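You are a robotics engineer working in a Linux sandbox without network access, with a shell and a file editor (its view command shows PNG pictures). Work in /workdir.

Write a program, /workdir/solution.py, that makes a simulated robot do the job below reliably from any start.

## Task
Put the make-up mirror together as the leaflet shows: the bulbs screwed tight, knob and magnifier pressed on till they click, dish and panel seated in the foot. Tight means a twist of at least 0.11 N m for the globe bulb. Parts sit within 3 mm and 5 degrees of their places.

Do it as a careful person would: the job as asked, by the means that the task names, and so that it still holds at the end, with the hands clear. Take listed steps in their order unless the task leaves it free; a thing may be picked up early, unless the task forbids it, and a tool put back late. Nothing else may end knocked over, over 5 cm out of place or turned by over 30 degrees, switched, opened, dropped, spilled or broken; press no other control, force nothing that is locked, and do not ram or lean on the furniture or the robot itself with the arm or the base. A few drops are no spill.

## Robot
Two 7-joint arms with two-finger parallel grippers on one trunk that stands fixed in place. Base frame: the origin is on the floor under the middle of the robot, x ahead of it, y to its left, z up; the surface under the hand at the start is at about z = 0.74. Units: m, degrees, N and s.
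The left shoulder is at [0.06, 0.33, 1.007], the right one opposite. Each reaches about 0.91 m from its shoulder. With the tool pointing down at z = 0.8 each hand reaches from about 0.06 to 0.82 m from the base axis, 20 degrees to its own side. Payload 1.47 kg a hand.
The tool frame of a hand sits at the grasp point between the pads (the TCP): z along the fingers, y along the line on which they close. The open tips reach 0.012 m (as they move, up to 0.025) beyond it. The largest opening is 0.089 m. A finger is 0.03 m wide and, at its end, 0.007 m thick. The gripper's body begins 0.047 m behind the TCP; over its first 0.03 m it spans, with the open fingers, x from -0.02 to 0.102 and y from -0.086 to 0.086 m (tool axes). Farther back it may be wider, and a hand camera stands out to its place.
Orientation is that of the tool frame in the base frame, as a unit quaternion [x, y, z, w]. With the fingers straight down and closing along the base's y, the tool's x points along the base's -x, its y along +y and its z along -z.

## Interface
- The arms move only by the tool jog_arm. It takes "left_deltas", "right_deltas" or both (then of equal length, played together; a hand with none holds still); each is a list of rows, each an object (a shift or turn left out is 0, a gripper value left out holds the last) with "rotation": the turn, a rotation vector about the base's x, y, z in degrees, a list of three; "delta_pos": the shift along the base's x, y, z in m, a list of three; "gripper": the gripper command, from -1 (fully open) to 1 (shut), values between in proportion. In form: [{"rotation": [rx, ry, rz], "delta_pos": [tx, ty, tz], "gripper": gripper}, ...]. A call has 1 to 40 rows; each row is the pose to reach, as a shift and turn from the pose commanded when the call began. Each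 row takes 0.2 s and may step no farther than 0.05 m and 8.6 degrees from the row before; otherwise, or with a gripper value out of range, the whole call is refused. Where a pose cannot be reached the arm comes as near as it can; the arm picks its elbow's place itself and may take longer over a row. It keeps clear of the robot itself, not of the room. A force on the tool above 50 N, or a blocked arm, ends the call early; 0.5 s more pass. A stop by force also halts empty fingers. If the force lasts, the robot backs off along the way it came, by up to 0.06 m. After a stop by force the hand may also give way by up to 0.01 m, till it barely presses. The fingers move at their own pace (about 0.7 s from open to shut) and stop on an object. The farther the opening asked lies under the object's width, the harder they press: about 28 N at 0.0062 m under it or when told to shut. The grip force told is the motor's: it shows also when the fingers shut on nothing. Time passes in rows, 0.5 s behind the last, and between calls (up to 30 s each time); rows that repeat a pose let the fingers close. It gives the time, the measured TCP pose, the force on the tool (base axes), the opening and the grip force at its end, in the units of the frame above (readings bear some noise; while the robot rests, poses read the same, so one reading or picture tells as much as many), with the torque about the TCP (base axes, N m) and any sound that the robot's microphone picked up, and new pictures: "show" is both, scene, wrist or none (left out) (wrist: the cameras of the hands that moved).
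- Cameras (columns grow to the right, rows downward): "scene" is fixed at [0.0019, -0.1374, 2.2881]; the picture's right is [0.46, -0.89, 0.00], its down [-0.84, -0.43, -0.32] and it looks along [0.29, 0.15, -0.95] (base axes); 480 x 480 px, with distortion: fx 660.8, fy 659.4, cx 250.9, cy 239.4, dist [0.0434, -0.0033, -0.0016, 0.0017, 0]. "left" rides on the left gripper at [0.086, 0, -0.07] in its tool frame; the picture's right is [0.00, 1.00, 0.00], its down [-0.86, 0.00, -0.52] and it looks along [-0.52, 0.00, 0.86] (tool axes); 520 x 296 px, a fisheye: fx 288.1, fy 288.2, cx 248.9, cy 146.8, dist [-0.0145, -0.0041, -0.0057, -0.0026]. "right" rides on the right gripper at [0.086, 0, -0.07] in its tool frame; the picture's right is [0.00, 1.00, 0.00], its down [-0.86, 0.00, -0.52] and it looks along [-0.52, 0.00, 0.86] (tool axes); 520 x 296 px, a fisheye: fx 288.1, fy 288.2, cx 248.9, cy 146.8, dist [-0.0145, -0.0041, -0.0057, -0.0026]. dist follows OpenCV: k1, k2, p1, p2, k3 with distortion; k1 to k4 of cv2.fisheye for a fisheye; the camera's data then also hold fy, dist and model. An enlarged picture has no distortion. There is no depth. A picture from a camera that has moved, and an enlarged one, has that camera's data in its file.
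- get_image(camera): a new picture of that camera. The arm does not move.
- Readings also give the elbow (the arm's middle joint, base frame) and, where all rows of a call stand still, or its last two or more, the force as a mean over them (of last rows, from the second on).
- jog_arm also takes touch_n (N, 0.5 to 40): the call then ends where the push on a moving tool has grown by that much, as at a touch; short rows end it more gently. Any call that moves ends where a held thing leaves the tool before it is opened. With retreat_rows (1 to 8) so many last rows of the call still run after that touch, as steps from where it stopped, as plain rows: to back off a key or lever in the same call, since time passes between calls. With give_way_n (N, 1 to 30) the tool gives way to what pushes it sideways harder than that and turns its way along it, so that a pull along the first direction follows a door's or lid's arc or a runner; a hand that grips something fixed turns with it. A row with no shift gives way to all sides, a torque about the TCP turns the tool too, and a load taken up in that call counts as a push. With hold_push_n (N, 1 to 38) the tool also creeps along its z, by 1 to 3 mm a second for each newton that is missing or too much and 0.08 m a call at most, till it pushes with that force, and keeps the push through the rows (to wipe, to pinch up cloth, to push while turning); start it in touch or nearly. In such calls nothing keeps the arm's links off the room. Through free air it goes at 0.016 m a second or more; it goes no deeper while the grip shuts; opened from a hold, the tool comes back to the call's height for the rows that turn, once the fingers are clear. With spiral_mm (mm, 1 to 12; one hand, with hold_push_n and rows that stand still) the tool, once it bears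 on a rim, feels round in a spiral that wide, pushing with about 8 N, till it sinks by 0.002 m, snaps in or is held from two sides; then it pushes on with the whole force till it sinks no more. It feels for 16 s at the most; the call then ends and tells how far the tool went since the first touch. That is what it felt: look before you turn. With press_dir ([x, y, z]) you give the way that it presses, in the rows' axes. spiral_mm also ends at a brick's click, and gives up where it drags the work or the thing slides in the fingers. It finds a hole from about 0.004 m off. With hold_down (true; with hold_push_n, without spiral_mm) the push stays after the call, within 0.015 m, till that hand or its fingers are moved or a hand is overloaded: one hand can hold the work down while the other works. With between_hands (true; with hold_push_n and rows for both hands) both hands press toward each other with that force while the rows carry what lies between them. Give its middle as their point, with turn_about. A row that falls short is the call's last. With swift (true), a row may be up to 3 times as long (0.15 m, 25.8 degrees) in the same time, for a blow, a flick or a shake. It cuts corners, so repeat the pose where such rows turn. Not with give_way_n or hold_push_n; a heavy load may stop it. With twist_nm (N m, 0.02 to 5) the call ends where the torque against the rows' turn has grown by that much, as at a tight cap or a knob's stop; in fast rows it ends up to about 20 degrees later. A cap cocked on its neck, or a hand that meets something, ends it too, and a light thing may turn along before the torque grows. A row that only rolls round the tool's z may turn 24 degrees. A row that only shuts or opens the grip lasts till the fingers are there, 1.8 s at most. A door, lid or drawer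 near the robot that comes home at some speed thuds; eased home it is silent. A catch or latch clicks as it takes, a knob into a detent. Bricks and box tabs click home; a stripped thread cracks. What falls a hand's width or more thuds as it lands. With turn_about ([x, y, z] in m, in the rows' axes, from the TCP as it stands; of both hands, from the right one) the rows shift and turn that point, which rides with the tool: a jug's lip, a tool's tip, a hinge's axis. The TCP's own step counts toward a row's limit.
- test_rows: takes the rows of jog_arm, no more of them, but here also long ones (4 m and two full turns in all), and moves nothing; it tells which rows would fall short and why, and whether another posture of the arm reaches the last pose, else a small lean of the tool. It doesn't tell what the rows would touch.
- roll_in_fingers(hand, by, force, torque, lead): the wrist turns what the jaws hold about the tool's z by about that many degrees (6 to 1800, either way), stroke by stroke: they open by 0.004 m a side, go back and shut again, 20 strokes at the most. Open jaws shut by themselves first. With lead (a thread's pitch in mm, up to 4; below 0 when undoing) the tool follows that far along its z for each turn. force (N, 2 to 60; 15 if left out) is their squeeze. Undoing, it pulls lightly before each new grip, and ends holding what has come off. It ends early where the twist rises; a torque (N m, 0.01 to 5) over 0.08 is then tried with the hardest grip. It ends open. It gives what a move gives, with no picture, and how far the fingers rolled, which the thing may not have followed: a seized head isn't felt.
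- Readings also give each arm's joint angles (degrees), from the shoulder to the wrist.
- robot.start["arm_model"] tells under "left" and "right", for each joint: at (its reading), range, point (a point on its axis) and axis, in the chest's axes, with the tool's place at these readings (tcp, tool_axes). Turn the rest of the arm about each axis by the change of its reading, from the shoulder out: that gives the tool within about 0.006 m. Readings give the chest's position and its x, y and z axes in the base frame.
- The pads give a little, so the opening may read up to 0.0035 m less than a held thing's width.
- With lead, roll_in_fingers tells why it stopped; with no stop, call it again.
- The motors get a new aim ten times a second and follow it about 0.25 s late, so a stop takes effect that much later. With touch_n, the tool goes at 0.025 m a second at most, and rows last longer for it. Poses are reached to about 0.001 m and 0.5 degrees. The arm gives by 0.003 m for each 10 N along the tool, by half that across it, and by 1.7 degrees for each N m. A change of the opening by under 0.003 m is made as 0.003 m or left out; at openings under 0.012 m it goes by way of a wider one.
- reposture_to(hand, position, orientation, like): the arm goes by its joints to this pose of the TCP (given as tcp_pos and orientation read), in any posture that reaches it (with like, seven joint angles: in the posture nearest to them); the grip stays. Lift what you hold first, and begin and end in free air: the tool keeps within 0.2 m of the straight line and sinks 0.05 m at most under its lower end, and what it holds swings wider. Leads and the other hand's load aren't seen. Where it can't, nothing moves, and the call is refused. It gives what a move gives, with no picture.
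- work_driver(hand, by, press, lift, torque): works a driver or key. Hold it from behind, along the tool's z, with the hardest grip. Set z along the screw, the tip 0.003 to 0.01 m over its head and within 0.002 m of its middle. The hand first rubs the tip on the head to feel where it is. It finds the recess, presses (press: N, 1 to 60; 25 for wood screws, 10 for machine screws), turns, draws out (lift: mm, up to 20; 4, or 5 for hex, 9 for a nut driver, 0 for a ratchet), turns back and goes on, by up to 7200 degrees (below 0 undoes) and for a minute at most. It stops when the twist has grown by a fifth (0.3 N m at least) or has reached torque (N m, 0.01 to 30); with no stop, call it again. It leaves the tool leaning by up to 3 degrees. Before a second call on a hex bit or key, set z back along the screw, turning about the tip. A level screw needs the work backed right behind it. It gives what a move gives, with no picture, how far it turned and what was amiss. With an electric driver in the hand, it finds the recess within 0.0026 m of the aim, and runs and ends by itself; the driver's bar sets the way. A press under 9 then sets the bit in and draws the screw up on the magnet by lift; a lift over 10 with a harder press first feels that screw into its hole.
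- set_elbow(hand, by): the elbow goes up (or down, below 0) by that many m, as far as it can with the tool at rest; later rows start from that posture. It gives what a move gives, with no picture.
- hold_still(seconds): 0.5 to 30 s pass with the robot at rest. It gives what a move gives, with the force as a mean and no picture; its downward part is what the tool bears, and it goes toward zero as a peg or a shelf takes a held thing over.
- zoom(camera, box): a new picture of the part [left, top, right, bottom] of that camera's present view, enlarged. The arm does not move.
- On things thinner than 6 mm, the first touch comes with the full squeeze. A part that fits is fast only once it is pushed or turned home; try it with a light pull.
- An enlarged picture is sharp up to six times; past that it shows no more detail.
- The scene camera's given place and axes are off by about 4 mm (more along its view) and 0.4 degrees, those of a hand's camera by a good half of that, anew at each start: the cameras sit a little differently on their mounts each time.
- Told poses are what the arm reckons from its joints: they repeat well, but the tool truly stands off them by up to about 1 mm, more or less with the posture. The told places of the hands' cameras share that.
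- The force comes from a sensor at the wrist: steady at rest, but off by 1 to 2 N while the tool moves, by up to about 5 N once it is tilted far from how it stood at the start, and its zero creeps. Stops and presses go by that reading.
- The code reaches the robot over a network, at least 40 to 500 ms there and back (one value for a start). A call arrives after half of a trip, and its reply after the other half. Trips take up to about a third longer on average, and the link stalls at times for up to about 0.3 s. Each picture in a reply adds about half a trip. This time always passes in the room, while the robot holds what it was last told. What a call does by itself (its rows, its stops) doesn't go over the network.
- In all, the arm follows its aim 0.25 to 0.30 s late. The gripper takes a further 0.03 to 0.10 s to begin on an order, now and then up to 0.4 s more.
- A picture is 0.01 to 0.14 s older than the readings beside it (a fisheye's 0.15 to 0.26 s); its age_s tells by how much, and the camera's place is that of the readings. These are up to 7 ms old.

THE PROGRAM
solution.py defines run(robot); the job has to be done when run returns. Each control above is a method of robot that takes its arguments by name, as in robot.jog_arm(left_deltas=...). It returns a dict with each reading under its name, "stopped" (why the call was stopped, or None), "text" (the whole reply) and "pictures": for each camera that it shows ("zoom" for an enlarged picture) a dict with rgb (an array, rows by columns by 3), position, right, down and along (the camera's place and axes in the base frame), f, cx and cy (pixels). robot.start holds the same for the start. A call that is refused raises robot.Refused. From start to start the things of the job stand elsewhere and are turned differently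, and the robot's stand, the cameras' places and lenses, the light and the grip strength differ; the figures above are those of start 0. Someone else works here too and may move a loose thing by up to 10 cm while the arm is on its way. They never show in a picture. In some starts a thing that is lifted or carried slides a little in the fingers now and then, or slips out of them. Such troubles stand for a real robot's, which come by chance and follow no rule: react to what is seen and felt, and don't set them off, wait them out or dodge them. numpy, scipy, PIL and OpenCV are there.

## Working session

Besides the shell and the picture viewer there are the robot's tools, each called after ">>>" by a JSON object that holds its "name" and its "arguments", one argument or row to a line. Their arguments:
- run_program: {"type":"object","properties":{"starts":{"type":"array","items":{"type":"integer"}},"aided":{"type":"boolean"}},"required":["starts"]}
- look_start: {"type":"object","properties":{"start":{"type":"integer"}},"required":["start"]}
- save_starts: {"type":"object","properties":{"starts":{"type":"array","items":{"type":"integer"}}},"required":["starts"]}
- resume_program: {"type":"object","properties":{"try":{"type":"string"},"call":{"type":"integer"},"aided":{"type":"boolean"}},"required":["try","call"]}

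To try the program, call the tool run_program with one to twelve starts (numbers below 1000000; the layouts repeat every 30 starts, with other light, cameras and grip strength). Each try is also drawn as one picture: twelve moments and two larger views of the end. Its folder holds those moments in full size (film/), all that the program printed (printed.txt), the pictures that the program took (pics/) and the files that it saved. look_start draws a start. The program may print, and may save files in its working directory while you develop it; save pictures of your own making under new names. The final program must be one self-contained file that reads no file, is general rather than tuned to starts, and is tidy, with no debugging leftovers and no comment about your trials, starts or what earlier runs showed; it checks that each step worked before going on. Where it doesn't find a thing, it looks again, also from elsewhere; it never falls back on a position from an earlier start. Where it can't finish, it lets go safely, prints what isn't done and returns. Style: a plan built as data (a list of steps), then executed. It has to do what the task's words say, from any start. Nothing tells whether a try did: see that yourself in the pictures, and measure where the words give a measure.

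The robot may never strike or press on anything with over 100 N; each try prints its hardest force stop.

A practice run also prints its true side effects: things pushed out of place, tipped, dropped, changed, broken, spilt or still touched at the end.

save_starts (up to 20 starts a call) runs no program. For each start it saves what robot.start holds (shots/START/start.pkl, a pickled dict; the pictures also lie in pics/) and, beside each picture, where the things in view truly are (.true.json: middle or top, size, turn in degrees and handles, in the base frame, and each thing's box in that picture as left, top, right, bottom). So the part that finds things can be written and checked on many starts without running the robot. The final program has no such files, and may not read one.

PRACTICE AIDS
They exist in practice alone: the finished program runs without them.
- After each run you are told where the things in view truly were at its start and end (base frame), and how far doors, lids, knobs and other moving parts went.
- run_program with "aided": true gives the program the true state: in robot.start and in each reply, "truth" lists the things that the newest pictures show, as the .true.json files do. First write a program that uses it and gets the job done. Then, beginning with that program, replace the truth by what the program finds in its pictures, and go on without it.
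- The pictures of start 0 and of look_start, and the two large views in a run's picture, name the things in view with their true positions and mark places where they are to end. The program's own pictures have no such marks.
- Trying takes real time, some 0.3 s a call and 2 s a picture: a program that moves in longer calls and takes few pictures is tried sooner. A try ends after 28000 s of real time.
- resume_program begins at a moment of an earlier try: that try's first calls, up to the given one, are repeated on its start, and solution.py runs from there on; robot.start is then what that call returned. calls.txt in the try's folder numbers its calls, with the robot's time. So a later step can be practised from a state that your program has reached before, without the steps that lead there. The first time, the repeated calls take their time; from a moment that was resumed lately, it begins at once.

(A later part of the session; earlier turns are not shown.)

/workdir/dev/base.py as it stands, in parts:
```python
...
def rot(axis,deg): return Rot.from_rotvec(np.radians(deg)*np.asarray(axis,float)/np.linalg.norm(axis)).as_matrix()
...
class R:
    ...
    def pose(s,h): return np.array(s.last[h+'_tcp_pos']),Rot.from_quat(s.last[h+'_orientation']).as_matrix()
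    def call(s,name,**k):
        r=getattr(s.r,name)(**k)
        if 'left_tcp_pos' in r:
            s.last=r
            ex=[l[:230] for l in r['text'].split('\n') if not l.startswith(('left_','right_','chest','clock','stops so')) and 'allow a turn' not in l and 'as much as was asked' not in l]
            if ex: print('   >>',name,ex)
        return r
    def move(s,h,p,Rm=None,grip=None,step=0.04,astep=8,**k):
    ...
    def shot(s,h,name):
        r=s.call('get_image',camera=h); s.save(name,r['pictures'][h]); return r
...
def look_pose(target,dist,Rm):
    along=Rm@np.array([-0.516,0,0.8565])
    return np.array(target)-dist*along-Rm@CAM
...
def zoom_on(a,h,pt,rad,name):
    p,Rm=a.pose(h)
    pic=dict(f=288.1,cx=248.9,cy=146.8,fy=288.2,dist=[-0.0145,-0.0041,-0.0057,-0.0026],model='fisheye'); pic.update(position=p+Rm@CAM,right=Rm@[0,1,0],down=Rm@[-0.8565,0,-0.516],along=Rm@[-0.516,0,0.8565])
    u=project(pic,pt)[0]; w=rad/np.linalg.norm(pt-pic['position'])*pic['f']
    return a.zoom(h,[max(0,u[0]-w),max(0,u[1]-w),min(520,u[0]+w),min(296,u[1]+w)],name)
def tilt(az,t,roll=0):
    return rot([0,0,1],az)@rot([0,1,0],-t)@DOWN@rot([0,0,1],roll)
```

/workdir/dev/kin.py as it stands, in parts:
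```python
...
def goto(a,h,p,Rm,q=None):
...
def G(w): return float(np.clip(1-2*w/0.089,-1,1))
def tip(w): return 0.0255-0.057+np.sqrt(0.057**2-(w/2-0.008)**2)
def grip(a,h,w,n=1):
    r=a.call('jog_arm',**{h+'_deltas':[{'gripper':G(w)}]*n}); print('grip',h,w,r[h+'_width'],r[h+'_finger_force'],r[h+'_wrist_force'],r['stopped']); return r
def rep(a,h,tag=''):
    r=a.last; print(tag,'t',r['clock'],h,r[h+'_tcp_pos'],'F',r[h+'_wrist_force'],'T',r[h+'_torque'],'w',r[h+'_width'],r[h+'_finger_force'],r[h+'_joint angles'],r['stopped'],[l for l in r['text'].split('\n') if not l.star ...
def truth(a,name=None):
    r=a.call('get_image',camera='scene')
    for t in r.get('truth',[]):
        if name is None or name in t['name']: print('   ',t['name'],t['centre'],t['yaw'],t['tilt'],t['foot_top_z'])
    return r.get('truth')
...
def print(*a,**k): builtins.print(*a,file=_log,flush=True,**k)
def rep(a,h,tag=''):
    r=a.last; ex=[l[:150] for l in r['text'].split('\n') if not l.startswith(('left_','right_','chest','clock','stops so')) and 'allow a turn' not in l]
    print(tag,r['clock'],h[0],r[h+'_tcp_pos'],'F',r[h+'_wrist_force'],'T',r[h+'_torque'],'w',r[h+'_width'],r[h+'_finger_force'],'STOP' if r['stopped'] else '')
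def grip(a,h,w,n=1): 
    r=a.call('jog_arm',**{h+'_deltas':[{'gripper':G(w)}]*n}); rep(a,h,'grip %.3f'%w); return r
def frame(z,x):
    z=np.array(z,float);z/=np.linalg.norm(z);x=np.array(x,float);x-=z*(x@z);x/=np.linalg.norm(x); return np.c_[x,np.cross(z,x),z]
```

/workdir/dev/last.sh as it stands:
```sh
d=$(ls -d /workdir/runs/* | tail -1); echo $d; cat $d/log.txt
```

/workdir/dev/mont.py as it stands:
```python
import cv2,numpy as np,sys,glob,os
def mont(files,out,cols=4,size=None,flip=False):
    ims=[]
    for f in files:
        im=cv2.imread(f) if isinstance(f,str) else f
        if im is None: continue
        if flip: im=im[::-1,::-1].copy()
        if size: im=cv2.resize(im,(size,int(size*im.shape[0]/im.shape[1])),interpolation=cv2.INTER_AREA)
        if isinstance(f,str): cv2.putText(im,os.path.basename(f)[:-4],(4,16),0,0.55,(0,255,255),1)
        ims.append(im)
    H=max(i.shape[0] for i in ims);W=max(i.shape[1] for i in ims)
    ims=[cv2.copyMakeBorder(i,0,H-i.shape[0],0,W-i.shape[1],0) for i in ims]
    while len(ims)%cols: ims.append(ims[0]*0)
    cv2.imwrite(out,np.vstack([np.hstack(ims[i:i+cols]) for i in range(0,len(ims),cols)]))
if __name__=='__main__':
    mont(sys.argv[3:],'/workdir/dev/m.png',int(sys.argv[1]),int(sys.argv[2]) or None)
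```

View /workdir/dev/m.png

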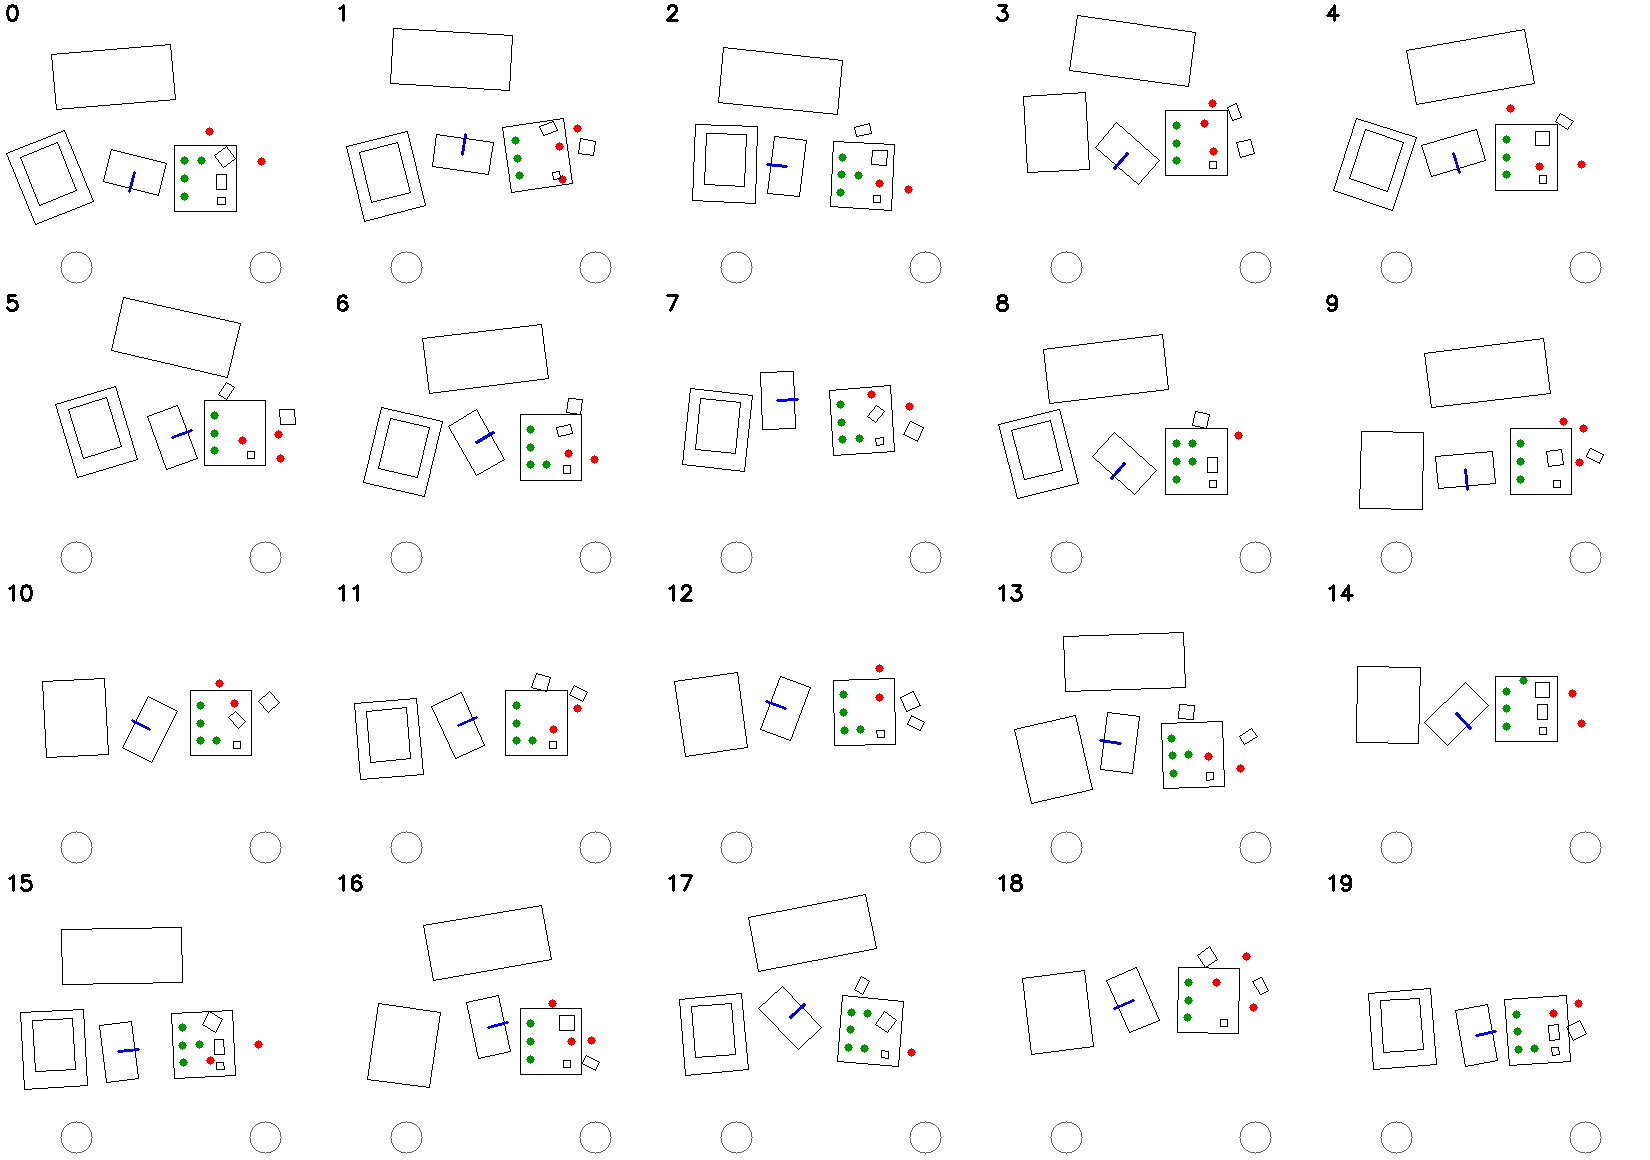

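```bash
cd /workdir; sed -n '/^def run/,$p' runs/007_start0/solution.py; cat runs/007_start0/log.txt | cut -c1-200 | tail -60; sed -n '/^def run/,$p' runs/006_start0/solution.py; ls runs/004_start0/*.png runs/005_start0/*.png | xargs -n1 basename | tr '\n' ' '
```

```text
def run(robot):
    a=R(robot); h='right'
    Rf=rot([0,0,1],-103.6); F=np.array([0.3952,0.1265,0.774])
    goto(a,'left',[0.4,0.5,1.05],tilt(180,0))
    Rm=tilt(180,0)
    goto(a,h,[0.296,-0.177,0.86],Rm); grip(a,h,0.045)
    a.move(h,[0.296,-0.177,0.7745]); grip(a,h,0)
    a.move(h,[0.296,-0.177,0.86])
    S=F+Rf@[0.036,-0.030,0]
    goto(a,h,S+[0,0,0.1],Rm); a.move(h,S+[0,0,0.046])
    a.move(h,S+[0,0,0.026],step=.002,touch_n=5)
    for f in (18,24,28,32,35,38):
        a.call('jog_arm',right_deltas=[{}]*8,hold_push_n=f); rep(a,h,'push %d'%f)
        if 'click' in a.last['text']: break
    a.cmd[h]=a.pose(h)
    grip(a,h,0.045); a.move(h,S+[0,0,0.1]); truth(a,'knob')
    # foot to the work place
    Rd=tilt(-103.6,0); S=F+Rf@[0,0.0387,0]
    goto(a,h,S+[0,0,0.1],Rd);grip(a,h,0.043); a.move(h,S+[0,0,0.04]); a.move(h,S+[0,0,0.0185],step=.004,touch_n=5)
    grip(a,h,0); a.move(h,S+[0,0,0.034],step=.005)
    F=np.array([0.47,0.12,0.774]);Rf=rot([0,0,1],-90); S=F+Rf@[0,0.0387,0]
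    a.move(h,S+[0,0,0.034],tilt(-90,0),step=.015,astep=4); a.move(h,S+[0,0,0.017],step=.004); rep(a,h,'down'); grip(a,h,0.043); a.move(h,S+[0,0,0.1]); truth(a,'foot')
    goto(a,h,[0.4,-0.2,1.0],tilt(180,0))
    # panel
    h='left'; P=np.array([0.3905,0.4287,0.778]); Rp=rot([0,0,1],-67.9)
    al=np.radians(30); Rm=Rp@frame([np.cos(al),0,-np.sin(al)],[0,1,0])
    E=P+Rp@[-0.11,0.04,0]
    p=E+[0,0,0.009]
    goto(a,h,p-0.08*Rm[:,2]+[0,0,.08],Rm); grip(a,h,0.04)
    a.move(h,p-0.04*Rm[:,2]); a.shot(h,'p0')
    a.move(h,p,step=.005,touch_n=4); rep(a,h,'in'); a.shot(h,'p1'); a.call('get_image',camera='scene')
    al=np.radians(12); Rm=Rp@frame([np.cos(al),0,-np.sin(al)],[0,1,0])
    a.move(h,E+[0,0,0.04],Rm,step=.005,astep=3); rep(a,h,'hook'); a.shot(h,'p2');truth(a,'panel')
    grip(a,h,0); a.shot(h,'p3');truth(a,'panel')
    Rm=Rp@frame([1,0,0],[0,1,0])
    a.move(h,E+[0,0,0.08],Rm,step=.005,astep=3); a.call('hold_still',seconds=1); rep(a,h,'lift');truth(a,'panel')
    a.move(h,E+[0,0,0.2],step=.02); truth(a,'panel')
    for k in (30,60,90):
        a.move(h,E+[0,0,0.25],rot(Rm[:,2],-k)@Rm,astep=5); a.call('hold_still',seconds=2); rep(a,h,'roll'); truth(a,'panel')
    a.call('hold_still',seconds=20); rep(a,h,'wait'); truth(a,'panel'); a.shot(h,'p4')
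goto left [0.4  0.5  1.05] [ -8. -20. -16. 123.  -6.  77. -21.] [-7.3, -20.2, -16.4, 122.5, -5.5, 76.9, -21.2] dt 3.4 [0.     0.0005 0.0005] None
goto right [ 0.296 -0.177  0.86 ] [ -5. -36.  41. 161.  30.  52.  10.] [-3.4, -35.3, 38.8, 161.4, 27.9, 51.1, 11.5] dt 3.9 [-0.0001  0.0001  0.0003] None
grip 0.045 8.6 r [0.296, -0.1768, 0.8603] F [0.1, -0.1, -0.1] T [0.02, 0.03, 0.0] w 0.0448 0.1 
grip 0.000 11.1 r [0.2958, -0.1769, 0.7747] F [-0.1, 0.0, 0.1] T [0.01, -0.01, 0.0] w 0.0248 27.7 
goto right [0.358 0.099 0.874] [ 20.  20.  39. 113. -15.  53.  66.] [21.4, 19.1, 36.6, 113.0, -14.6, 52.1, 65.2] dt 2.2 [0.     0.0004 0.0002] None
MOVE [0.3576 0.0986 0.8   ] 18.0 r [0.3577, 0.0991, 0.8084] F [-0.1, 0.2, 0.2] T [0.01, 0.01, 0.01] w 0.0248 27.9 ["stopped in row 9 (right hand): the force on the tool changed by as much as was asked
push 18 20.3 r [0.3576, 0.0995, 0.8082] F [-4.3, -6.2, 19.2] T [-0.17, 0.11, 0.02] w 0.0248 28.1 
push 24 22.5 r [0.3584, 0.0994, 0.8055] F [-4.5, -7.9, 22.8] T [-0.21, 0.12, 0.01] w 0.0248 27.9 
push 28 24.8 r [0.359, 0.0995, 0.8008] F [-4.1, -10.6, 27.7] T [-0.28, 0.21, 0.02] w 0.0248 27.0 
push 32 27.1 r [0.3591, 0.0995, 0.8008] F [-5.0, -12.4, 31.8] T [-0.33, 0.28, 0.02] w 0.0248 28.3 
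push 35 29.3 r [0.3591, 0.0995, 0.8008] F [-6.4, -14.2, 35.8] T [-0.37, 0.29, 0.01] w 0.0248 27.4 
push 38 31.6 r [0.3591, 0.0996, 0.8008] F [-6.8, -15.2, 37.7] T [-0.37, 0.34, 0.01] w 0.0248 27.8 
grip 0.045 33.6 r [0.3591, 0.0995, 0.8011] F [0.0, 0.1, -0.1] T [0.0, 0.0, 0.0] w 0.0452 0.1 
    {'name': 'dimmer knob', 'centre': [0.358, 0.1, 0.786], 'size': [0.025, 0.025, 0.017], 'yaw': 90.0, 'tilt': 0, 'foot_top_z': [0.778, 0.795]}
goto right [0.433 0.117 0.874] [ 22.  31.  35.  96. -20.  59. -13.] [21.2, 31.5, 35.2, 95.9, -20.3, 59.3, -13.3] dt 2.7 [0.0008 0.0005 0.0006] None
grip 0.043 38.4 r [0.4326, 0.1178, 0.8743] F [0.0, -0.3, 0.0] T [0.04, 0.0, 0.0] w 0.042 0.1 
grip 0.000 43.1 r [0.433, 0.1174, 0.7927] F [-1.0, -0.6, 1.2] T [0.34, -0.54, -0.23] w 0.0368 27.5 
down 48.2 r [0.5097, 0.1202, 0.7926] F [0.8, 0.5, -7.3] T [0.06, -0.22, -0.1] w 0.0368 27.5 
grip 0.043 49.7 r [0.5098, 0.1202, 0.793] F [0.2, -0.1, 0.1] T [0.02, 0.02, 0.0] w 0.0424 0.0 
    {'name': 'mirror foot', 'centre': [0.471, 0.12, 0.762], 'size': [0.2, 0.114, 0.044], 'yaw': -90.0, 'tilt': 0, 'foot_top_z': [0.74, 0.784]}
goto right [ 0.4 -0.2  1. ] [-13. -25.  30. 133.  13.  70.   9.] [-12.3, -25.2, 28.5, 132.7, 12.6, 70.2, 9.5] dt 2.4 [-0.0004 -0.0005  0.0001] None
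goto left [0.36  0.61  0.907] [-51.  25. -17. 107.  43. 101. -61.] [-51.3, 24.8, -16.8, 107.0, 43.1, 100.5, -60.6] dt 1.9 [ 0.0001  0.0004 -0.0005] None
grip 0.040 56.6 l [0.3602, 0.6098, 0.9069] F [0.1, 0.2, 0.0] T [-0.04, 0.0, -0.04] w 0.0404 0.1 
in 60.3 l [0.3867, 0.5454, 0.7867] F [-0.1, 0.2, 0.2] T [-0.02, 0.01, -0.02] w 0.0404 0.1 
hook 62.9 l [0.3861, 0.5457, 0.8183] F [0.0, 1.6, -1.5] T [-0.01, 0.03, -0.09] w 0.0408 0.7 
    {'name': 'mirror panel', 'centre': [0.379, 0.419, 0.792], 'size': [0.22, 0.268, 0.025], 'yaw': -68.0, 'tilt': 9, 'foot_top_z': [0.764, 0.821]}
grip 0.000 64.6 l [0.3864, 0.5451, 0.8175] F [0.1, 0.0, 0.0] T [0.04, 0.05, -0.08] w 0.018 27.9 
    {'name': 'mirror panel', 'centre': [0.38, 0.416, 0.796], 'size': [0.22, 0.268, 0.025], 'yaw': -68.0, 'tilt': 12, 'foot_top_z': [0.76, 0.832]}
lift 68.9 l [0.3861, 0.5458, 0.8578] F [-0.2, 0.6, -4.6] T [0.54, 0.07, -0.07] w 0.018 27.3 
    {'name': 'mirror panel', 'centre': [0.381, 0.415, 0.859], 'size': [0.22, 0.268, 0.025], 'yaw': -68.0, 'tilt': 1, 'foot_top_z': [0.844, 0.875]}
    {'name': 'mirror panel', 'centre': [0.381, 0.415, 0.979], 'size': [0.22, 0.268, 0.025], 'yaw': -67.0, 'tilt': 1, 'foot_top_z': [0.964, 0.994]}
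roll 75.9 l [0.3861, 0.5456, 1.0277] F [0.0, 0.8, -4.6] T [0.53, 0.09, -0.11] w 0.018 28.1 
    {'name': 'mirror panel', 'centre': [0.389, 0.417, 1.055], 'size': [0.22, 0.268, 0.025], 'yaw': -68.0, 'tilt': 30, 'foot_top_z': [0.976, 1.135]}
roll 80.7 l [0.3858, 0.5457, 1.0277] F [0.2, 0.6, -4.5] T [0.51, 0.16, -0.12] w 0.018 27.9 
    {'name': 'mirror panel', 'centre': [0.407, 0.425, 1.074], 'size': [0.22, 0.268, 0.025], 'yaw': -69.0, 'tilt': 60, 'foot_top_z': [0.951, 1.198]}
roll 85.4 l [0.386, 0.5455, 1.0273] F [0.1, 0.6, -4.5] T [0.47, 0.25, -0.11] w 0.018 27.6 
    {'name': 'mirror panel', 'centre': [0.433, 0.435, 1.08], 'size': [0.22, 0.268, 0.025], 'yaw': -68.0, 'tilt': 90, 'foot_top_z': [0.944, 1.215]}
wait 106.2 l [0.386, 0.5455, 1.0273] F [0.1, 0.5, -4.4] T [0.5, 0.27, -0.11] w 0.018 28.0 
    {'name': 'mirror panel', 'centre': [0.433, 0.435, 1.079], 'size': [0.22, 0.268, 0.025], 'yaw': -68.0, 'tilt': 90, 'foot_top_z': [0.944, 1.215]}
def run(robot):
    a=R(robot); h='right'
    Rf=rot([0,0,1],-103.6); F=np.array([0.3952,0.1265,0.774])
    goto(a,'left',[0.4,0.5,1.05],tilt(180,0))
    # knob
    Rm=tilt(180,0)
    goto(a,h,[0.296,-0.177,0.86],Rm); grip(a,h,0.045)
    a.move(h,[0.296,-0.177,0.7745]); zoom_on(a,h,np.array([0.296,-0.177,0.755]),0.04,'k0'); grip(a,h,0)
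    a.move(h,[0.296,-0.177,0.86]); zoom_on(a,h,a.pose(h)[0]-[0,0,.02],0.04,'k1')
    S=F+Rf@[0.036,-0.030,0]
    goto(a,h,S+[0,0,0.1],Rm); a.move(h,S+[0,0,0.046]); a.call('hold_still',seconds=.5); rep(a,h,'above')
    zoom_on(a,h,a.pose(h)[0]-[0,0,.03],0.04,'k2')
    a.move(h,S+[0,0,0.026],step=.002,touch_n=3); rep(a,h,'touch')
    for i in range(14):
        a.move(h,a.cmd[h][0]-[0,0,.001]); rep(a,h,'push')
        if abs(a.last[h+'_wrist_force'][2])>36: break
    zoom_on(a,h,a.pose(h)[0]-[0,0,.02],0.04,'k3')
    a.move(h,a.cmd[h][0]+[0,0,.008]);rep(a,h,'back')
    grip(a,h,0.045); a.move(h,S+[0,0,0.1]); truth(a,'knob')
    # dish
    D=np.array([0.362,-0.177,0.756])
    goto(a,h,D+[0,0,0.1],Rm); grip(a,h,0.055); a.move(h,D+[0,0,0.026]); grip(a,h,0)
    a.move(h,D+[0,0,0.1]); zoom_on(a,h,a.pose(h)[0]-[0,0,.02],0.05,'d1')
    S=F+Rf@[-0.036,-0.030,0]; Rd=tilt(-103.6,0)
    goto(a,h,S+[0,0,0.1],Rd); a.move(h,S+[0,0,0.045]); zoom_on(a,h,a.pose(h)[0]-[0,0,.03],0.05,'d2')
    a.move(h,S+[0,0,0.02],step=.002,touch_n=4); rep(a,h,'touch')
    grip(a,h,0.045); a.move(h,S+[0,0,0.1]); truth(a,'dish'); zoom_on(a,h,S,0.08,'d3')
    # foot
    S=F+Rf@[0,-0.0247,0]
    grip(a,h,0.07)
    S=F+Rf@[0,0.0387,0]
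    grip(a,h,0.043); a.move(h,S+[0,0,0.06]); a.move(h,S+[0,0,tip(.04)-0.009],step=.004,touch_n=5); rep(a,h,'inslot')
    grip(a,h,0); a.call('hold_still',seconds=.5); rep(a,h,'held')
    for i in range(3):
        a.move(h,a.cmd[h][0]+[0.005,0,0],step=.001); rep(a,h,'drag')
    for i in range(3):
        a.move(h,a.cmd[h][0],rot([0,0,1],3)@a.cmd[h][1],astep=1); rep(a,h,'twist')
    for i in range(5):
        a.move(h,a.cmd[h][0]+[0,0,0.004]); a.call('hold_still',seconds=.5); rep(a,h,'lift')
    truth(a,'foot')
    a.move(h,a.cmd[h][0]-[0,0,0.02]); grip(a,h,0.043); a.move(h,a.cmd[h][0]+[0,0,0.15]); truth(a,'foot')
film.png foot0.png foot1.png foot2.png foot3.png foot4.png foot5.png panel0.png panel1.png panel2.png peg0.png peg1.png shaft0.png shaft1.png shaft2.png shaft3.png shaft4.png shaft5.png slot0.png slot1.png slot2.png slot3.png slot4.png slot5.png b10.png b11.png b12.png b13.png b20.png b21.png b22.png b23.png b30.png b31.png b32.png b33.png dish0.png dish1.png dish2.png dish3.png film.png grip-1_-90.png grip-1_180.png grip0.25_-90.png grip0.25_180.png grip1_-90.png grip1_180.png gripz-1_-90.png gripz-1_180.png gripz0.25_-90.png gripz0.25_180.png gripz1_-90.png gripz1_180.png hole0.png hole1.png hole2.png hole3.png knob0.png knob1.png knob2.png knob3.png mag0.png mag1.png mag2.png mag3.png own-1_-90.png own-1_180.png own0.25_-90.png own0.25_180.png own1_-90.png own1_180.png panel0.png panel1.png panel2.png panel3.png panel4.png peg0.png peg1.png peg2.png peg3.png peg4.png sock0.png sock1.png sock2.png sock3.png sock4.png tab0.png tab1.png tab2.png tab3.png tab4.png tray0.png tray1.png tray2.png tray3.png 
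```

```bash
cd /workdir/runs/005_start0; python3 ../../dev/mont.py 6 330 panel[0-4].png sock[0-4].png peg[0-4].png tab[0-4].png hole[0-3].png tray[0-3].png mag[0-1].png
```

```text
(no output)
```

View /workdir/dev/m.png

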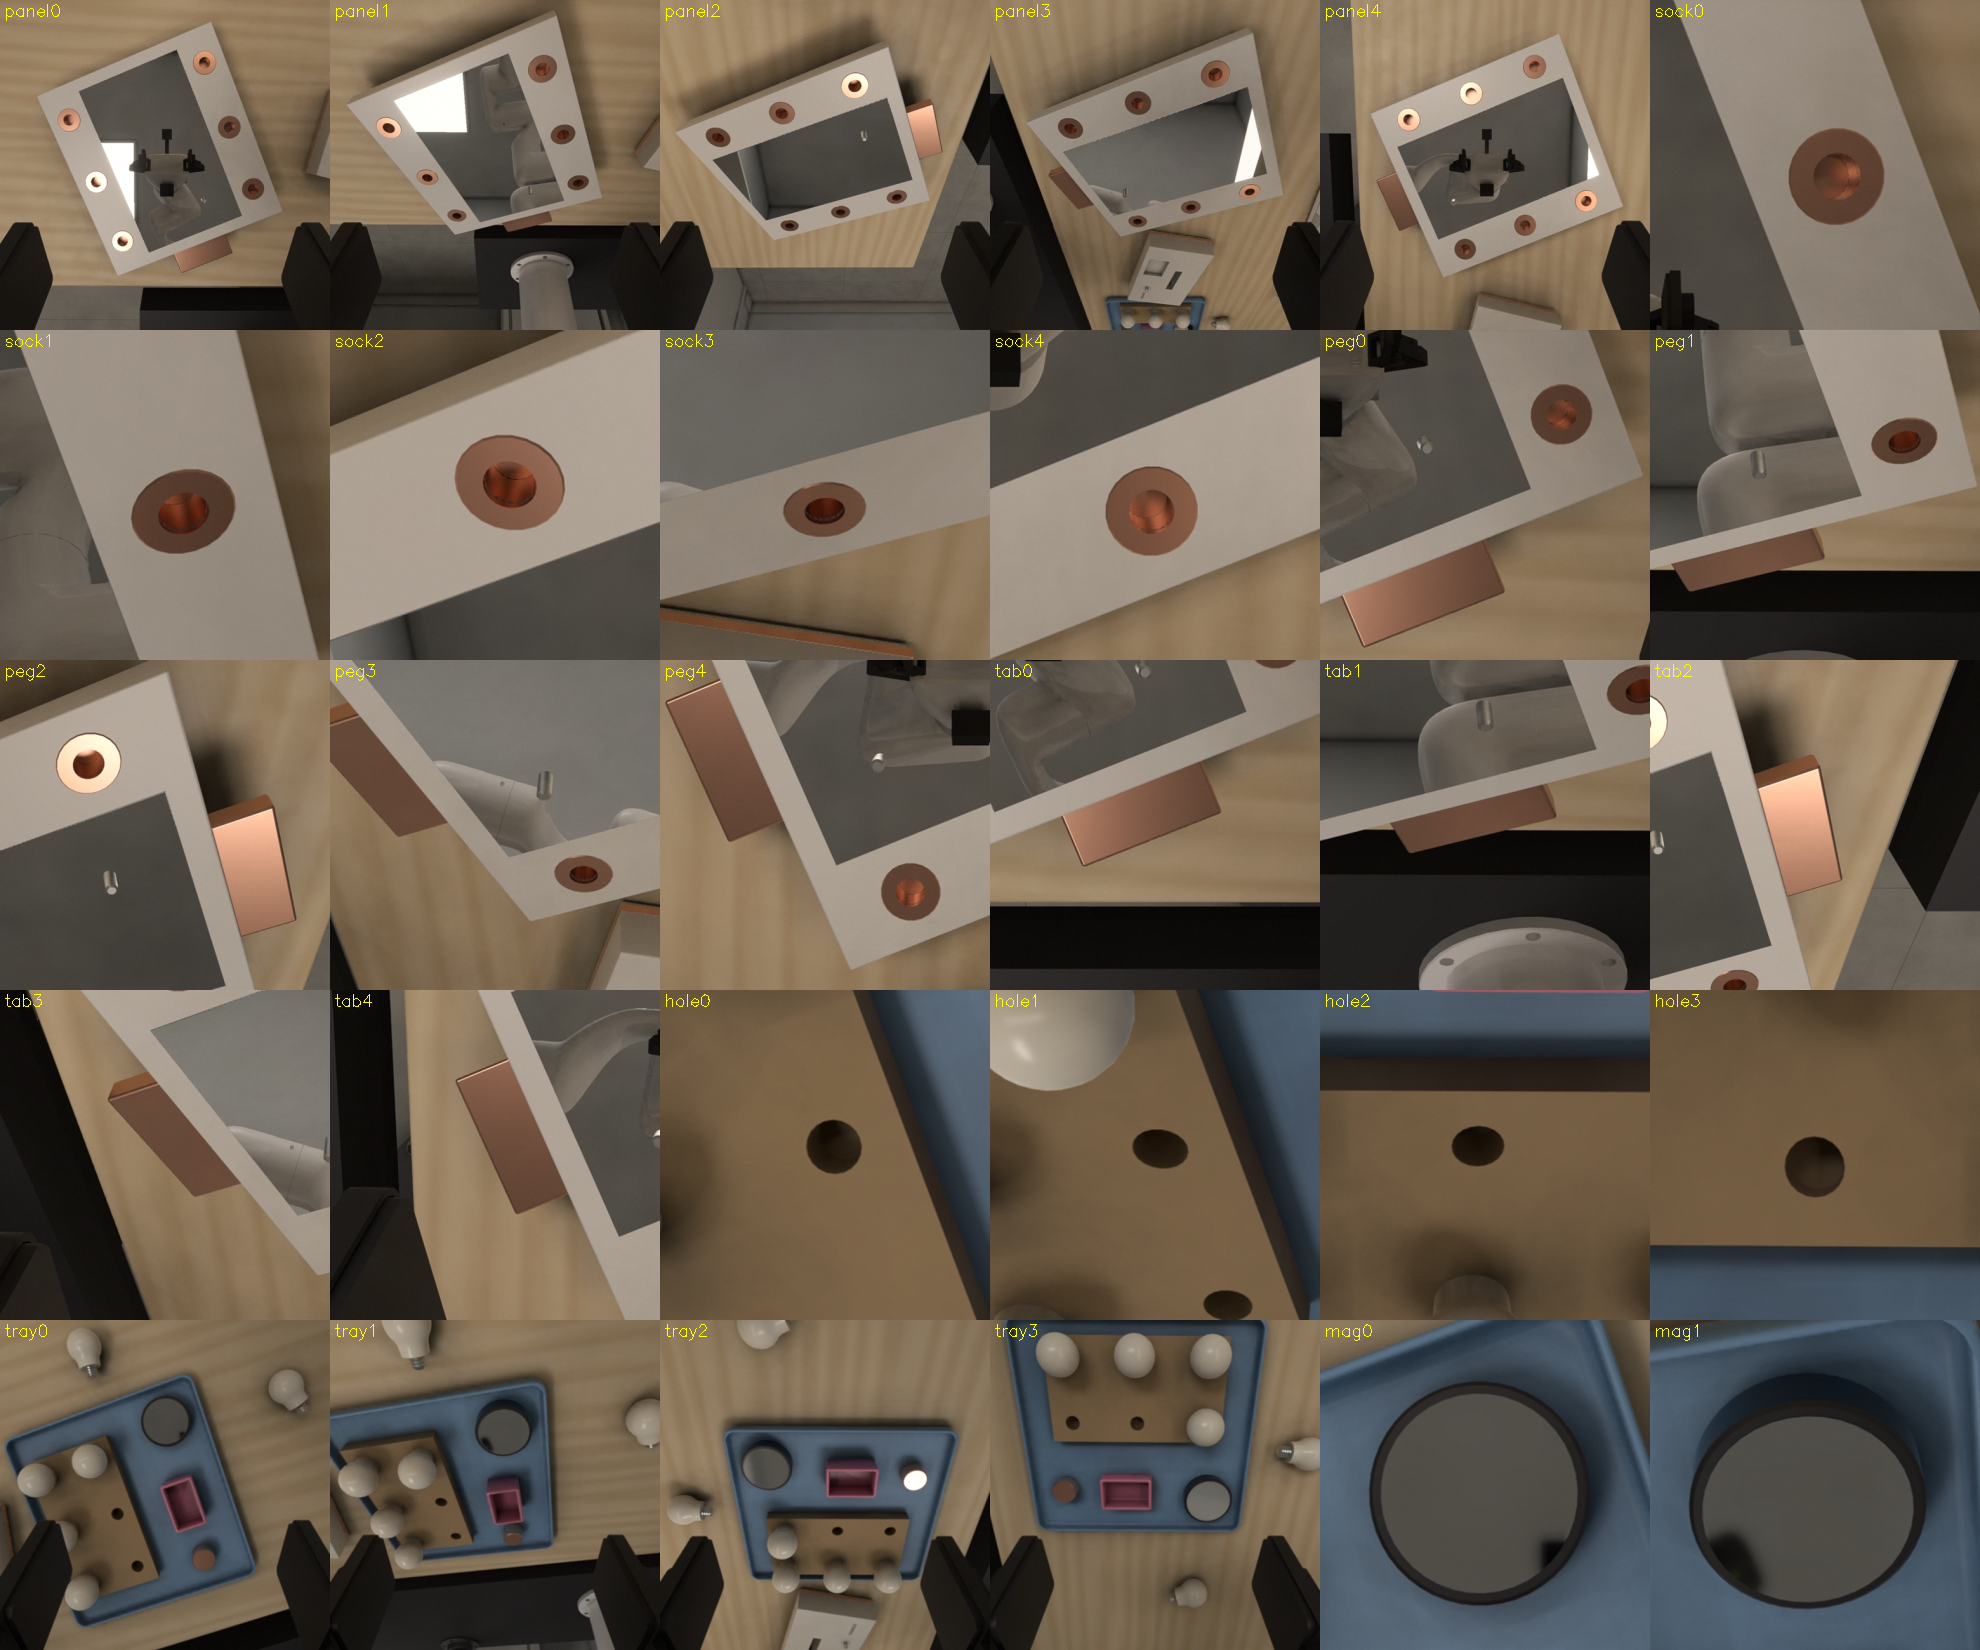

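```bash
cd /workdir; cat dev/base.py dev/kin.py > solution.py; cat >> solution.py <<'E'
def run(robot):
    a=R(robot); h='left'
    p,Rm=a.pose(h); Rp=rot([0,0,1],-67.9); Rm=Rp@frame([1,0,0],[0,1,0]); a.cmd[h]=(p,Rm)
    a.move(h,p+[0,0,0.03],rot(Rm[:,2],90)@Rm,astep=6); print(a.last['left_joint angles'])
    Rm=rot([0,0,1],-90+67.9)@a.cmd[h][1]; a.move(h,[0.484,0.12+0.116,1.03],Rm,step=.03,astep=5); print(a.last['left_joint angles'])
    Rr=tilt(20,50,180)
    slot=np.array([0.471+0.014,0.12,0.774])
    goto(a,'right',look_pose(slot+[0,0,.03],0.3,Rr),Rr)
    t=[t for t in truth(a,'panel') if 'panel' in t['name']][0]
    tabw=np.array(t['centre'])+[0.0035,0,-0.134]; tab=tabw-a.cmd[h][0]; print('tab from tool',tab)
    a.move(h,slot+[0,0,0.006]-tab,step=.02); a.call('hold_still',seconds=.5); rep(a,h,'over'); truth(a,'panel'); zoom_on(a,'right',slot,0.06,'tab0'); zoom_on(a,'right',slot+[0,0,.03],0.13,'tab1')
    a.move(h,slot+[0,0,-0.034]-tab,step=.002,touch_n=4); rep(a,h,'in'); truth(a,'panel'); zoom_on(a,'right',slot,0.06,'tab2')
E
```

```text
(no output)
```

>>> {"name": "resume_program", "arguments": {
  "try": "007_start0",
  "call": 47,
  "aided": true
}}

```text
start 0: the program ran to its end; ended at 85 s after 12 calls; force stops 0; side effects: vm panel is still touched; picture: runs/009_start0/film.png
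truly, at the start (base frame, m): mirror foot middle [0.395, 0.127, 0.762], turned -104.0 degrees; mirror panel middle [0.377, 0.424, 0.782], turned -68.0 degrees; pink ring dish middle [0.362, -0.177, 0.756], turned 0.0 degrees; globe bulb middle [0.312, -0.049, 0.771], turned 90.0 degrees; globe bulb middle [0.374, -0.049, 0.771], turned 90.0 degrees; globe bulb middle [0.436, -0.049, 0.771], turned 90.0 degrees; globe bulb middle [0.539, -0.135, 0.756], turned 175.0 degrees; globe bulb middle [0.433, -0.317, 0.756], turned -161.0 degrees; globe bulb middle [0.436, -0.106, 0.771], turned 90.0 degrees; dimmer knob middle [0.296, -0.177, 0.752], turned 90.0 degrees; round magnifier middle [0.449, -0.189, 0.751], turned -53.0 degrees; mirror leaflet middle [0.73, 0.202, 0.873], turned -85.0 degrees; blue parts tray middle [0.374, -0.121, 0.749], turned -90.0 degrees; foam mirror rest middle [0.39, 0.43, 0.755], turned -68.0 degrees
truly, at the end (base frame, m): mirror foot middle [0.471, 0.12, 0.762], turned -90.0 degrees; mirror panel middle [0.481, 0.12, 0.914], turned -90.0 degrees; pink ring dish middle [0.362, -0.177, 0.756], turned 0.0 degrees; globe bulb middle [0.312, -0.049, 0.771], turned 90.0 degrees; globe bulb middle [0.374, -0.049, 0.771], turned 90.0 degrees; globe bulb middle [0.436, -0.049, 0.771], turned 90.0 degrees; globe bulb middle [0.539, -0.135, 0.756], turned 175.0 degrees; globe bulb middle [0.433, -0.317, 0.756], turned -161.0 degrees; globe bulb middle [0.436, -0.106, 0.771], turned 90.0 degrees; dimmer knob middle [0.441, 0.084, 0.786], turned 104.0 degrees; round magnifier middle [0.449, -0.189, 0.751], turned -53.0 degrees; blue parts tray middle [0.374, -0.121, 0.749], turned -90.0 degrees; mirror leaflet middle [0.73, 0.202, 0.873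], turned -85.0 degrees; foam mirror rest middle [0.39, 0.429, 0.755], turned -67.0 degrees
```

```bash
cd /workdir; sh dev/last.sh; cd runs/009_start0; python3 ../../dev/mont.py 3 520 tab0.png tab1.png tab2.png; cat calls.txt | tail -14
```

```text
/workdir/runs/009_start0
[-66.8, 24.5, 1.0, 109.9, 56.1, 119.5, -142.9]
[-40.9, 12.5, 20.0, 125.0, 71.6, 101.5, -138.2]
goto right [0.392 0.086 0.977] [-23.7, -27.9, 75.7, 140.4, -29.8, 6.4, 69.3] 
    mirror panel [0.48, 0.141, 0.942] -90.0 90 [0.777, 1.107]
tab from tool [-0.0005 -0.095  -0.222 ]
over 82.3 l [0.4853, 0.2145, 1.0029] F [0.0, 0.5, -3.1] T [0.23, 0.02, -0.01] w 0.018 27.5 
    mirror panel [0.481, 0.12, 0.915] -90.0 90 [0.75, 1.079]
MOVE [0.4855 0.215  0.962 ] 84.2 l [0.4858, 0.2151, 1.0018] F [-0.4, 0.9, -2.6] T [0.2, 0.1, -0.06] w 0.018 27.8 STOP
in 84.2 l [0.4858, 0.2151, 1.0018] F [-0.4, 0.9, -2.6] T [0.2, 0.1, -0.06] w 0.018 27.8 STOP
    mirror panel [0.482, 0.12, 0.914] -90.0 90 [0.75, 1.079]
46 69.1 s get_image
47 71.0 s jog_arm
48 74.8 s jog_arm
49 77.7 s jog_arm
50 79.8 s reposture_to
51 80.0 s get_image
52 81.1 s jog_arm
53 82.3 s hold_still
54 82.4 s get_image
55 82.6 s zoom
56 82.9 s zoom
57 84.2 s jog_arm
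58 84.3 s get_image
59 84.5 s zoom
```

View /workdir/dev/m.png

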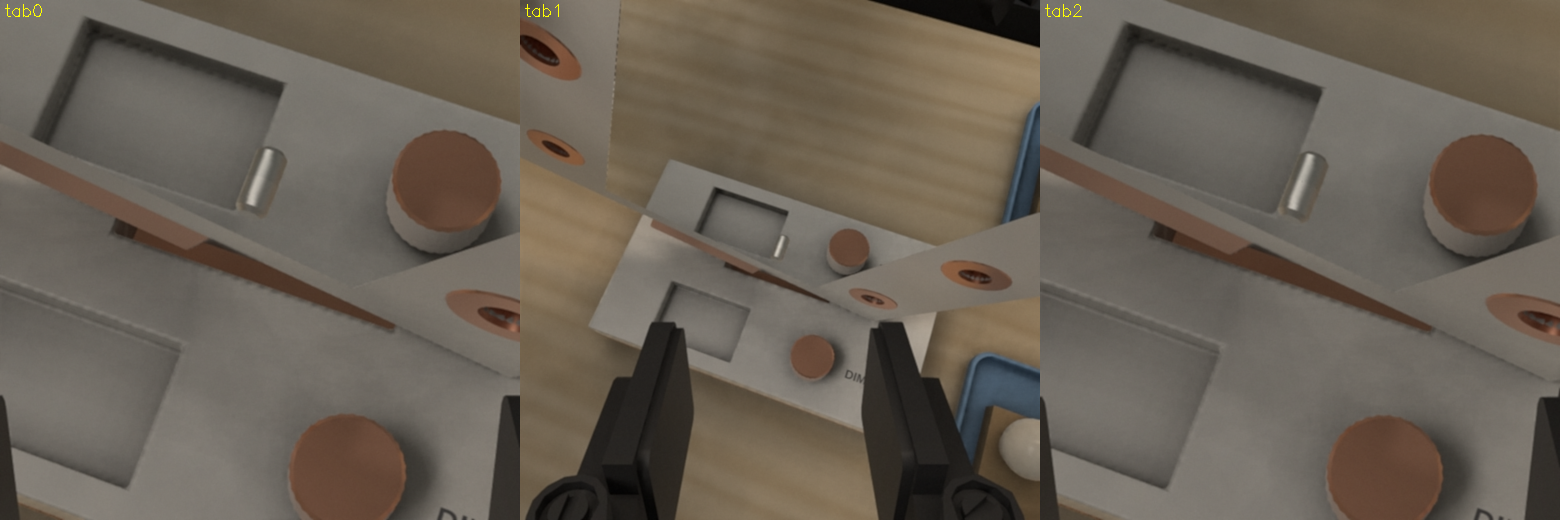

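```bash
cd /workdir; cat dev/base.py dev/kin.py > solution.py; cat >> solution.py <<'E'
def run(robot):
    a=R(robot)
    h='left'; P=np.array([0.3905,0.4287,0.770]); Rp=rot([0,0,1],-67.9)
    W=0.054; D=0.035
    def pose(E,al,w,dz=0):
        al=np.radians(al); Rm=Rp@frame([np.cos(al),0,-np.sin(al)],[0,1,0]); up=Rm[:,1]*np.sign(Rm[2,1])
        return E+up*(w/2+dz)+Rm[:,2]*(D-tip(w)),Rm
    E=P+Rp@[-0.11,0.04,0]
    p,Rm=pose(E,35,W,-0.001)
    goto(a,h,p-0.08*Rm[:,2]+[0,0,.06],Rm); grip(a,h,W)
    a.move(h,p-0.05*Rm[:,2]); 
    a.move(h,p,step=.005,touch_n=4); rep(a,h,'in'); a.shot(h,'p1')
    piv=P+Rp@[0.07,0.04,0]
    Eat=lambda t:piv+Rp@[-.18*np.cos(np.radians(t)),0,.18*np.sin(np.radians(t))]
    for t,al in((3,33),(6,27),(9,21),(13,15)):
        a.move(h,*pose(Eat(t),al,W),step=.005,astep=3); rep(a,h,'hook')
    truth(a,'panel'); a.shot(h,'p2')
    for w in (0.044,0.034,0.024):
        a.move(h,*pose(Eat(13),15,w),grip=G(w),step=.002); rep(a,h,'close')
    a.move(h,*pose(Eat(13),15,0.018),grip=G(0),step=.002); grip(a,h,0)
    a.shot(h,'p3');truth(a,'panel')
    p,Rm=pose(E+[0,0,0.07],0,0.018)
    a.move(h,p,Rm,step=.005,astep=3); rep(a,h,'lift');truth(a,'panel')
    a.move(h,p+[0,0,0.13],step=.02)
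    a.move(h,p+[0,0,0.16],rot(Rm[:,2],90)@Rm,astep=6); rep(a,h,'up'); truth(a,'panel')
    Rm=rot([0,0,1],-90+67.9)@a.cmd[h][1]; a.move(h,[0.484,0.12+0.10,1.0],Rm,step=.03,astep=5); rep(a,h,'over')
    Rr=tilt(45,50,0)
    slot=np.array([0.471+0.014,0.12,0.774])
    goto(a,'right',look_pose(slot+[0,0,.03],0.3,Rr),Rr)
    t=[t for t in truth(a,'panel') if 'panel' in t['name']][0]
    tabw=np.array(t['centre'])+[0.0035,0,-0.134]; tab=tabw-a.cmd[h][0]; print('tab from tool',tab)
    a.move(h,slot+[0,0,0.006]-tab,step=.02); a.call('hold_still',seconds=.5); rep(a,h,'over'); truth(a,'panel'); zoom_on(a,'right',slot,0.06,'tab0'); zoom_on(a,'right',slot+[0,0,.03],0.13,'tab1')
    a.move(h,slot+[0.02,0,0.001]-tab,step=.02)
    for i in range(12):
        a.move(h,a.cmd[h][0]-[0,0,.0015]); rep(a,h,'press')
    truth(a,'panel')
E
```

```text
(no output)
```

>>> {"name": "resume_program", "arguments": {
  "try": "007_start0",
  "call": 30,
  "aided": true
}}

```text
start 0: the program ran to its end; ended at 103 s after 45 calls; force stops 0; side effects: vm panel is still touched; picture: runs/010_start0/film.png
truly, at the start (base frame, m): mirror foot middle [0.395, 0.127, 0.762], turned -104.0 degrees; mirror panel middle [0.377, 0.424, 0.782], turned -68.0 degrees; pink ring dish middle [0.362, -0.177, 0.756], turned 0.0 degrees; globe bulb middle [0.312, -0.049, 0.771], turned 90.0 degrees; globe bulb middle [0.374, -0.049, 0.771], turned 90.0 degrees; globe bulb middle [0.436, -0.049, 0.771], turned 90.0 degrees; globe bulb middle [0.539, -0.135, 0.756], turned 175.0 degrees; globe bulb middle [0.433, -0.317, 0.756], turned -161.0 degrees; globe bulb middle [0.436, -0.106, 0.771], turned 90.0 degrees; dimmer knob middle [0.296, -0.177, 0.752], turned 90.0 degrees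; round magnifier middle [0.449, -0.189, 0.751], turned -53.0 degrees; mirror leaflet middle [0.73, 0.202, 0.873], turned -85.0 degrees; blue parts tray middle [0.374, -0.121, 0.749], turned -90.0 degrees; foam mirror rest middle [0.39, 0.43, 0.755], turned -68.0 degrees
truly, at the end (base frame, m): mirror foot middle [0.471, 0.12, 0.762], turned -90.0 degrees; mirror panel middle [0.501, 0.122, 0.911], turned -91.0 degrees; pink ring dish middle [0.362, -0.177, 0.756], turned 0.0 degrees; globe bulb middle [0.312, -0.049, 0.771], turned 90.0 degrees; globe bulb middle [0.374, -0.049, 0.771], turned 90.0 degrees; globe bulb middle [0.436, -0.049, 0.771], turned 90.0 degrees; globe bulb middle [0.539, -0.135, 0.756], turned 175.0 degrees; globe bulb middle [0.433, -0.317, 0.756], turned -161.0 degrees; globe bulb middle [0.436, -0.106, 0.771], turned 90.0 degrees; dimmer knob middle [0.441, 0.084, 0.786], turned 104.0 degrees; round magnifier middle [0.449, -0.189, 0.751], turned -53.0 degrees; blue parts tray middle [0.374, -0.121, 0.749], turned -90.0 degrees; mirror leaflet middle [0.73, 0.202, 0.873], turned -85.0 degrees; foam mirror rest middle [0.39, 0.43, 0.755], turned -67.0 degrees
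```

```bash
cd /workdir; sh dev/last.sh; cd runs/010_start0; python3 ../../dev/mont.py 3 520 p1.png p2.png p3.png tab0.png tab1.png
```

```text
/workdir/runs/010_start0
goto left [0.371 0.583 0.89 ] [-45.4, 19.9, -18.1, 114.9, 43.1, 92.0, -59.7] 
grip 0.054 56.7 l [0.3711, 0.5829, 0.8898] F [0.0, 0.3, 0.2] T [-0.03, -0.01, -0.03] w 0.054 0.1 
in 60.8 l [0.3957, 0.522, 0.7837] F [-0.1, 0.4, 0.3] T [-0.02, 0.0, -0.01] w 0.054 0.0 
hook 62.3 l [0.3957, 0.5219, 0.7949] F [0.0, 1.3, -1.6] T [-0.05, 0.02, -0.03] w 0.0544 0.5 
hook 63.6 l [0.3957, 0.5227, 0.8064] F [0.5, 0.8, -1.8] T [-0.08, -0.02, -0.06] w 0.054 1.2 
hook 64.9 l [0.3948, 0.5237, 0.8185] F [0.1, 0.6, -1.8] T [-0.1, -0.01, -0.03] w 0.054 1.3 
hook 66.1 l [0.3951, 0.5235, 0.8327] F [-0.6, 0.6, -2.0] T [-0.11, 0.02, -0.02] w 0.054 0.3 
    mirror panel [0.379, 0.419, 0.798] -68.0 13 [0.761, 0.835]
close 67.8 l [0.3942, 0.5254, 0.8288] F [0.2, 0.0, -1.6] T [-0.07, 0.05, -0.1] w 0.0444 0.6 
close 69.1 l [0.393, 0.528, 0.8242] F [0.2, 0.0, -1.7] T [-0.08, 0.04, -0.09] w 0.0348 0.7 
close 70.4 l [0.3925, 0.5294, 0.8194] F [0.4, -0.4, -1.7] T [-0.05, 0.03, -0.1] w 0.024 0.7 
grip 0.000 72.3 l [0.392, 0.5304, 0.8168] F [0.4, 0.6, 1.3] T [-0.44, -0.14, -0.07] w 0.018 27.8 
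    mirror panel [0.379, 0.418, 0.797] -68.0 14 [0.759, 0.835]
lift 74.8 l [0.3895, 0.5371, 0.8489] F [-0.2, 0.4, -4.6] T [0.45, 0.04, -0.08] w 0.018 27.6 
    mirror panel [0.378, 0.423, 0.851] -67.0 1 [0.836, 0.866]
up 80.8 l [0.3901, 0.5368, 1.0091] F [0.1, 0.6, -4.8] T [0.37, 0.22, -0.12] w 0.018 28.3 
    mirror panel [0.425, 0.441, 0.956] -67.0 90 [0.822, 1.091]
over 84.1 l [0.484, 0.2195, 0.9999] F [-0.3, 0.3, -4.3] T [0.47, 0.05, -0.03] w 0.018 27.7 
goto right [ 0.352 -0.013  0.871] [-53.1, -40.0, 88.9, 164.5, -40.0, -52.6, -124.5] 
    mirror panel [0.48, 0.119, 0.947] -90.0 90 [0.812, 1.081]
tab from tool [-0.0005 -0.101  -0.187 ]
over 90.1 l [0.485, 0.2211, 0.967] F [-0.3, 0.4, -4.6] T [0.44, 0.06, -0.03] w 0.018 28.1 
    mirror panel [0.482, 0.12, 0.914] -90.0 90 [0.779, 1.048]
press 92.7 l [0.5052, 0.2216, 0.9627] F [-1.6, 2.1, 5.3] T [0.14, 0.26, -0.12] w 0.018 27.9 
press 93.6 l [0.5058, 0.2218, 0.9625] F [-2.5, 3.6, 8.7] T [0.13, 0.38, -0.14] w 0.018 28.2 
press 94.4 l [0.5052, 0.2222, 0.9622] F [-1.7, 3.5, 9.9] T [0.02, 0.33, -0.17] w 0.018 27.2 
press 95.3 l [0.5053, 0.2227, 0.962] F [-2.5, 4.7, 14.8] T [-0.03, 0.41, -0.2] w 0.018 28.1 
press 96.2 l [0.5062, 0.2229, 0.9622] F [-3.2, 6.4, 18.6] T [-0.05, 0.51, -0.21] w 0.018 28.3 
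press 97.0 l [0.506, 0.2234, 0.9618] F [-3.7, 6.7, 20.7] T [-0.15, 0.62, -0.25] w 0.018 27.7 
press 97.9 l [0.5065, 0.2239, 0.9615] F [-3.6, 8.3, 25.5] T [-0.23, 0.6, -0.28] w 0.018 27.4 
press 98.8 l [0.5068, 0.2247, 0.9613] F [-4.0, 8.9, 27.9] T [-0.35, 0.63, -0.27] w 0.018 27.9 
press 99.6 l [0.5071, 0.2241, 0.9608] F [-3.9, 8.8, 29.7] T [-0.4, 0.6, -0.25] w 0.018 27.8 
press 100.5 l [0.5068, 0.2246, 0.9605] F [-4.0, 9.8, 33.1] T [-0.5, 0.64, -0.3] w 0.018 28.7 
press 101.4 l [0.5068, 0.2248, 0.9595] F [-4.0, 9.8, 34.6] T [-0.61, 0.62, -0.29] w 0.018 28.0 
press 102.2 l [0.507, 0.2244, 0.9582] F [-4.0, 10.3, 35.1] T [-0.63, 0.65, -0.32] w 0.018 28.3 
    mirror panel [0.501, 0.122, 0.911] -91.0 90 [0.773, 1.049]
```

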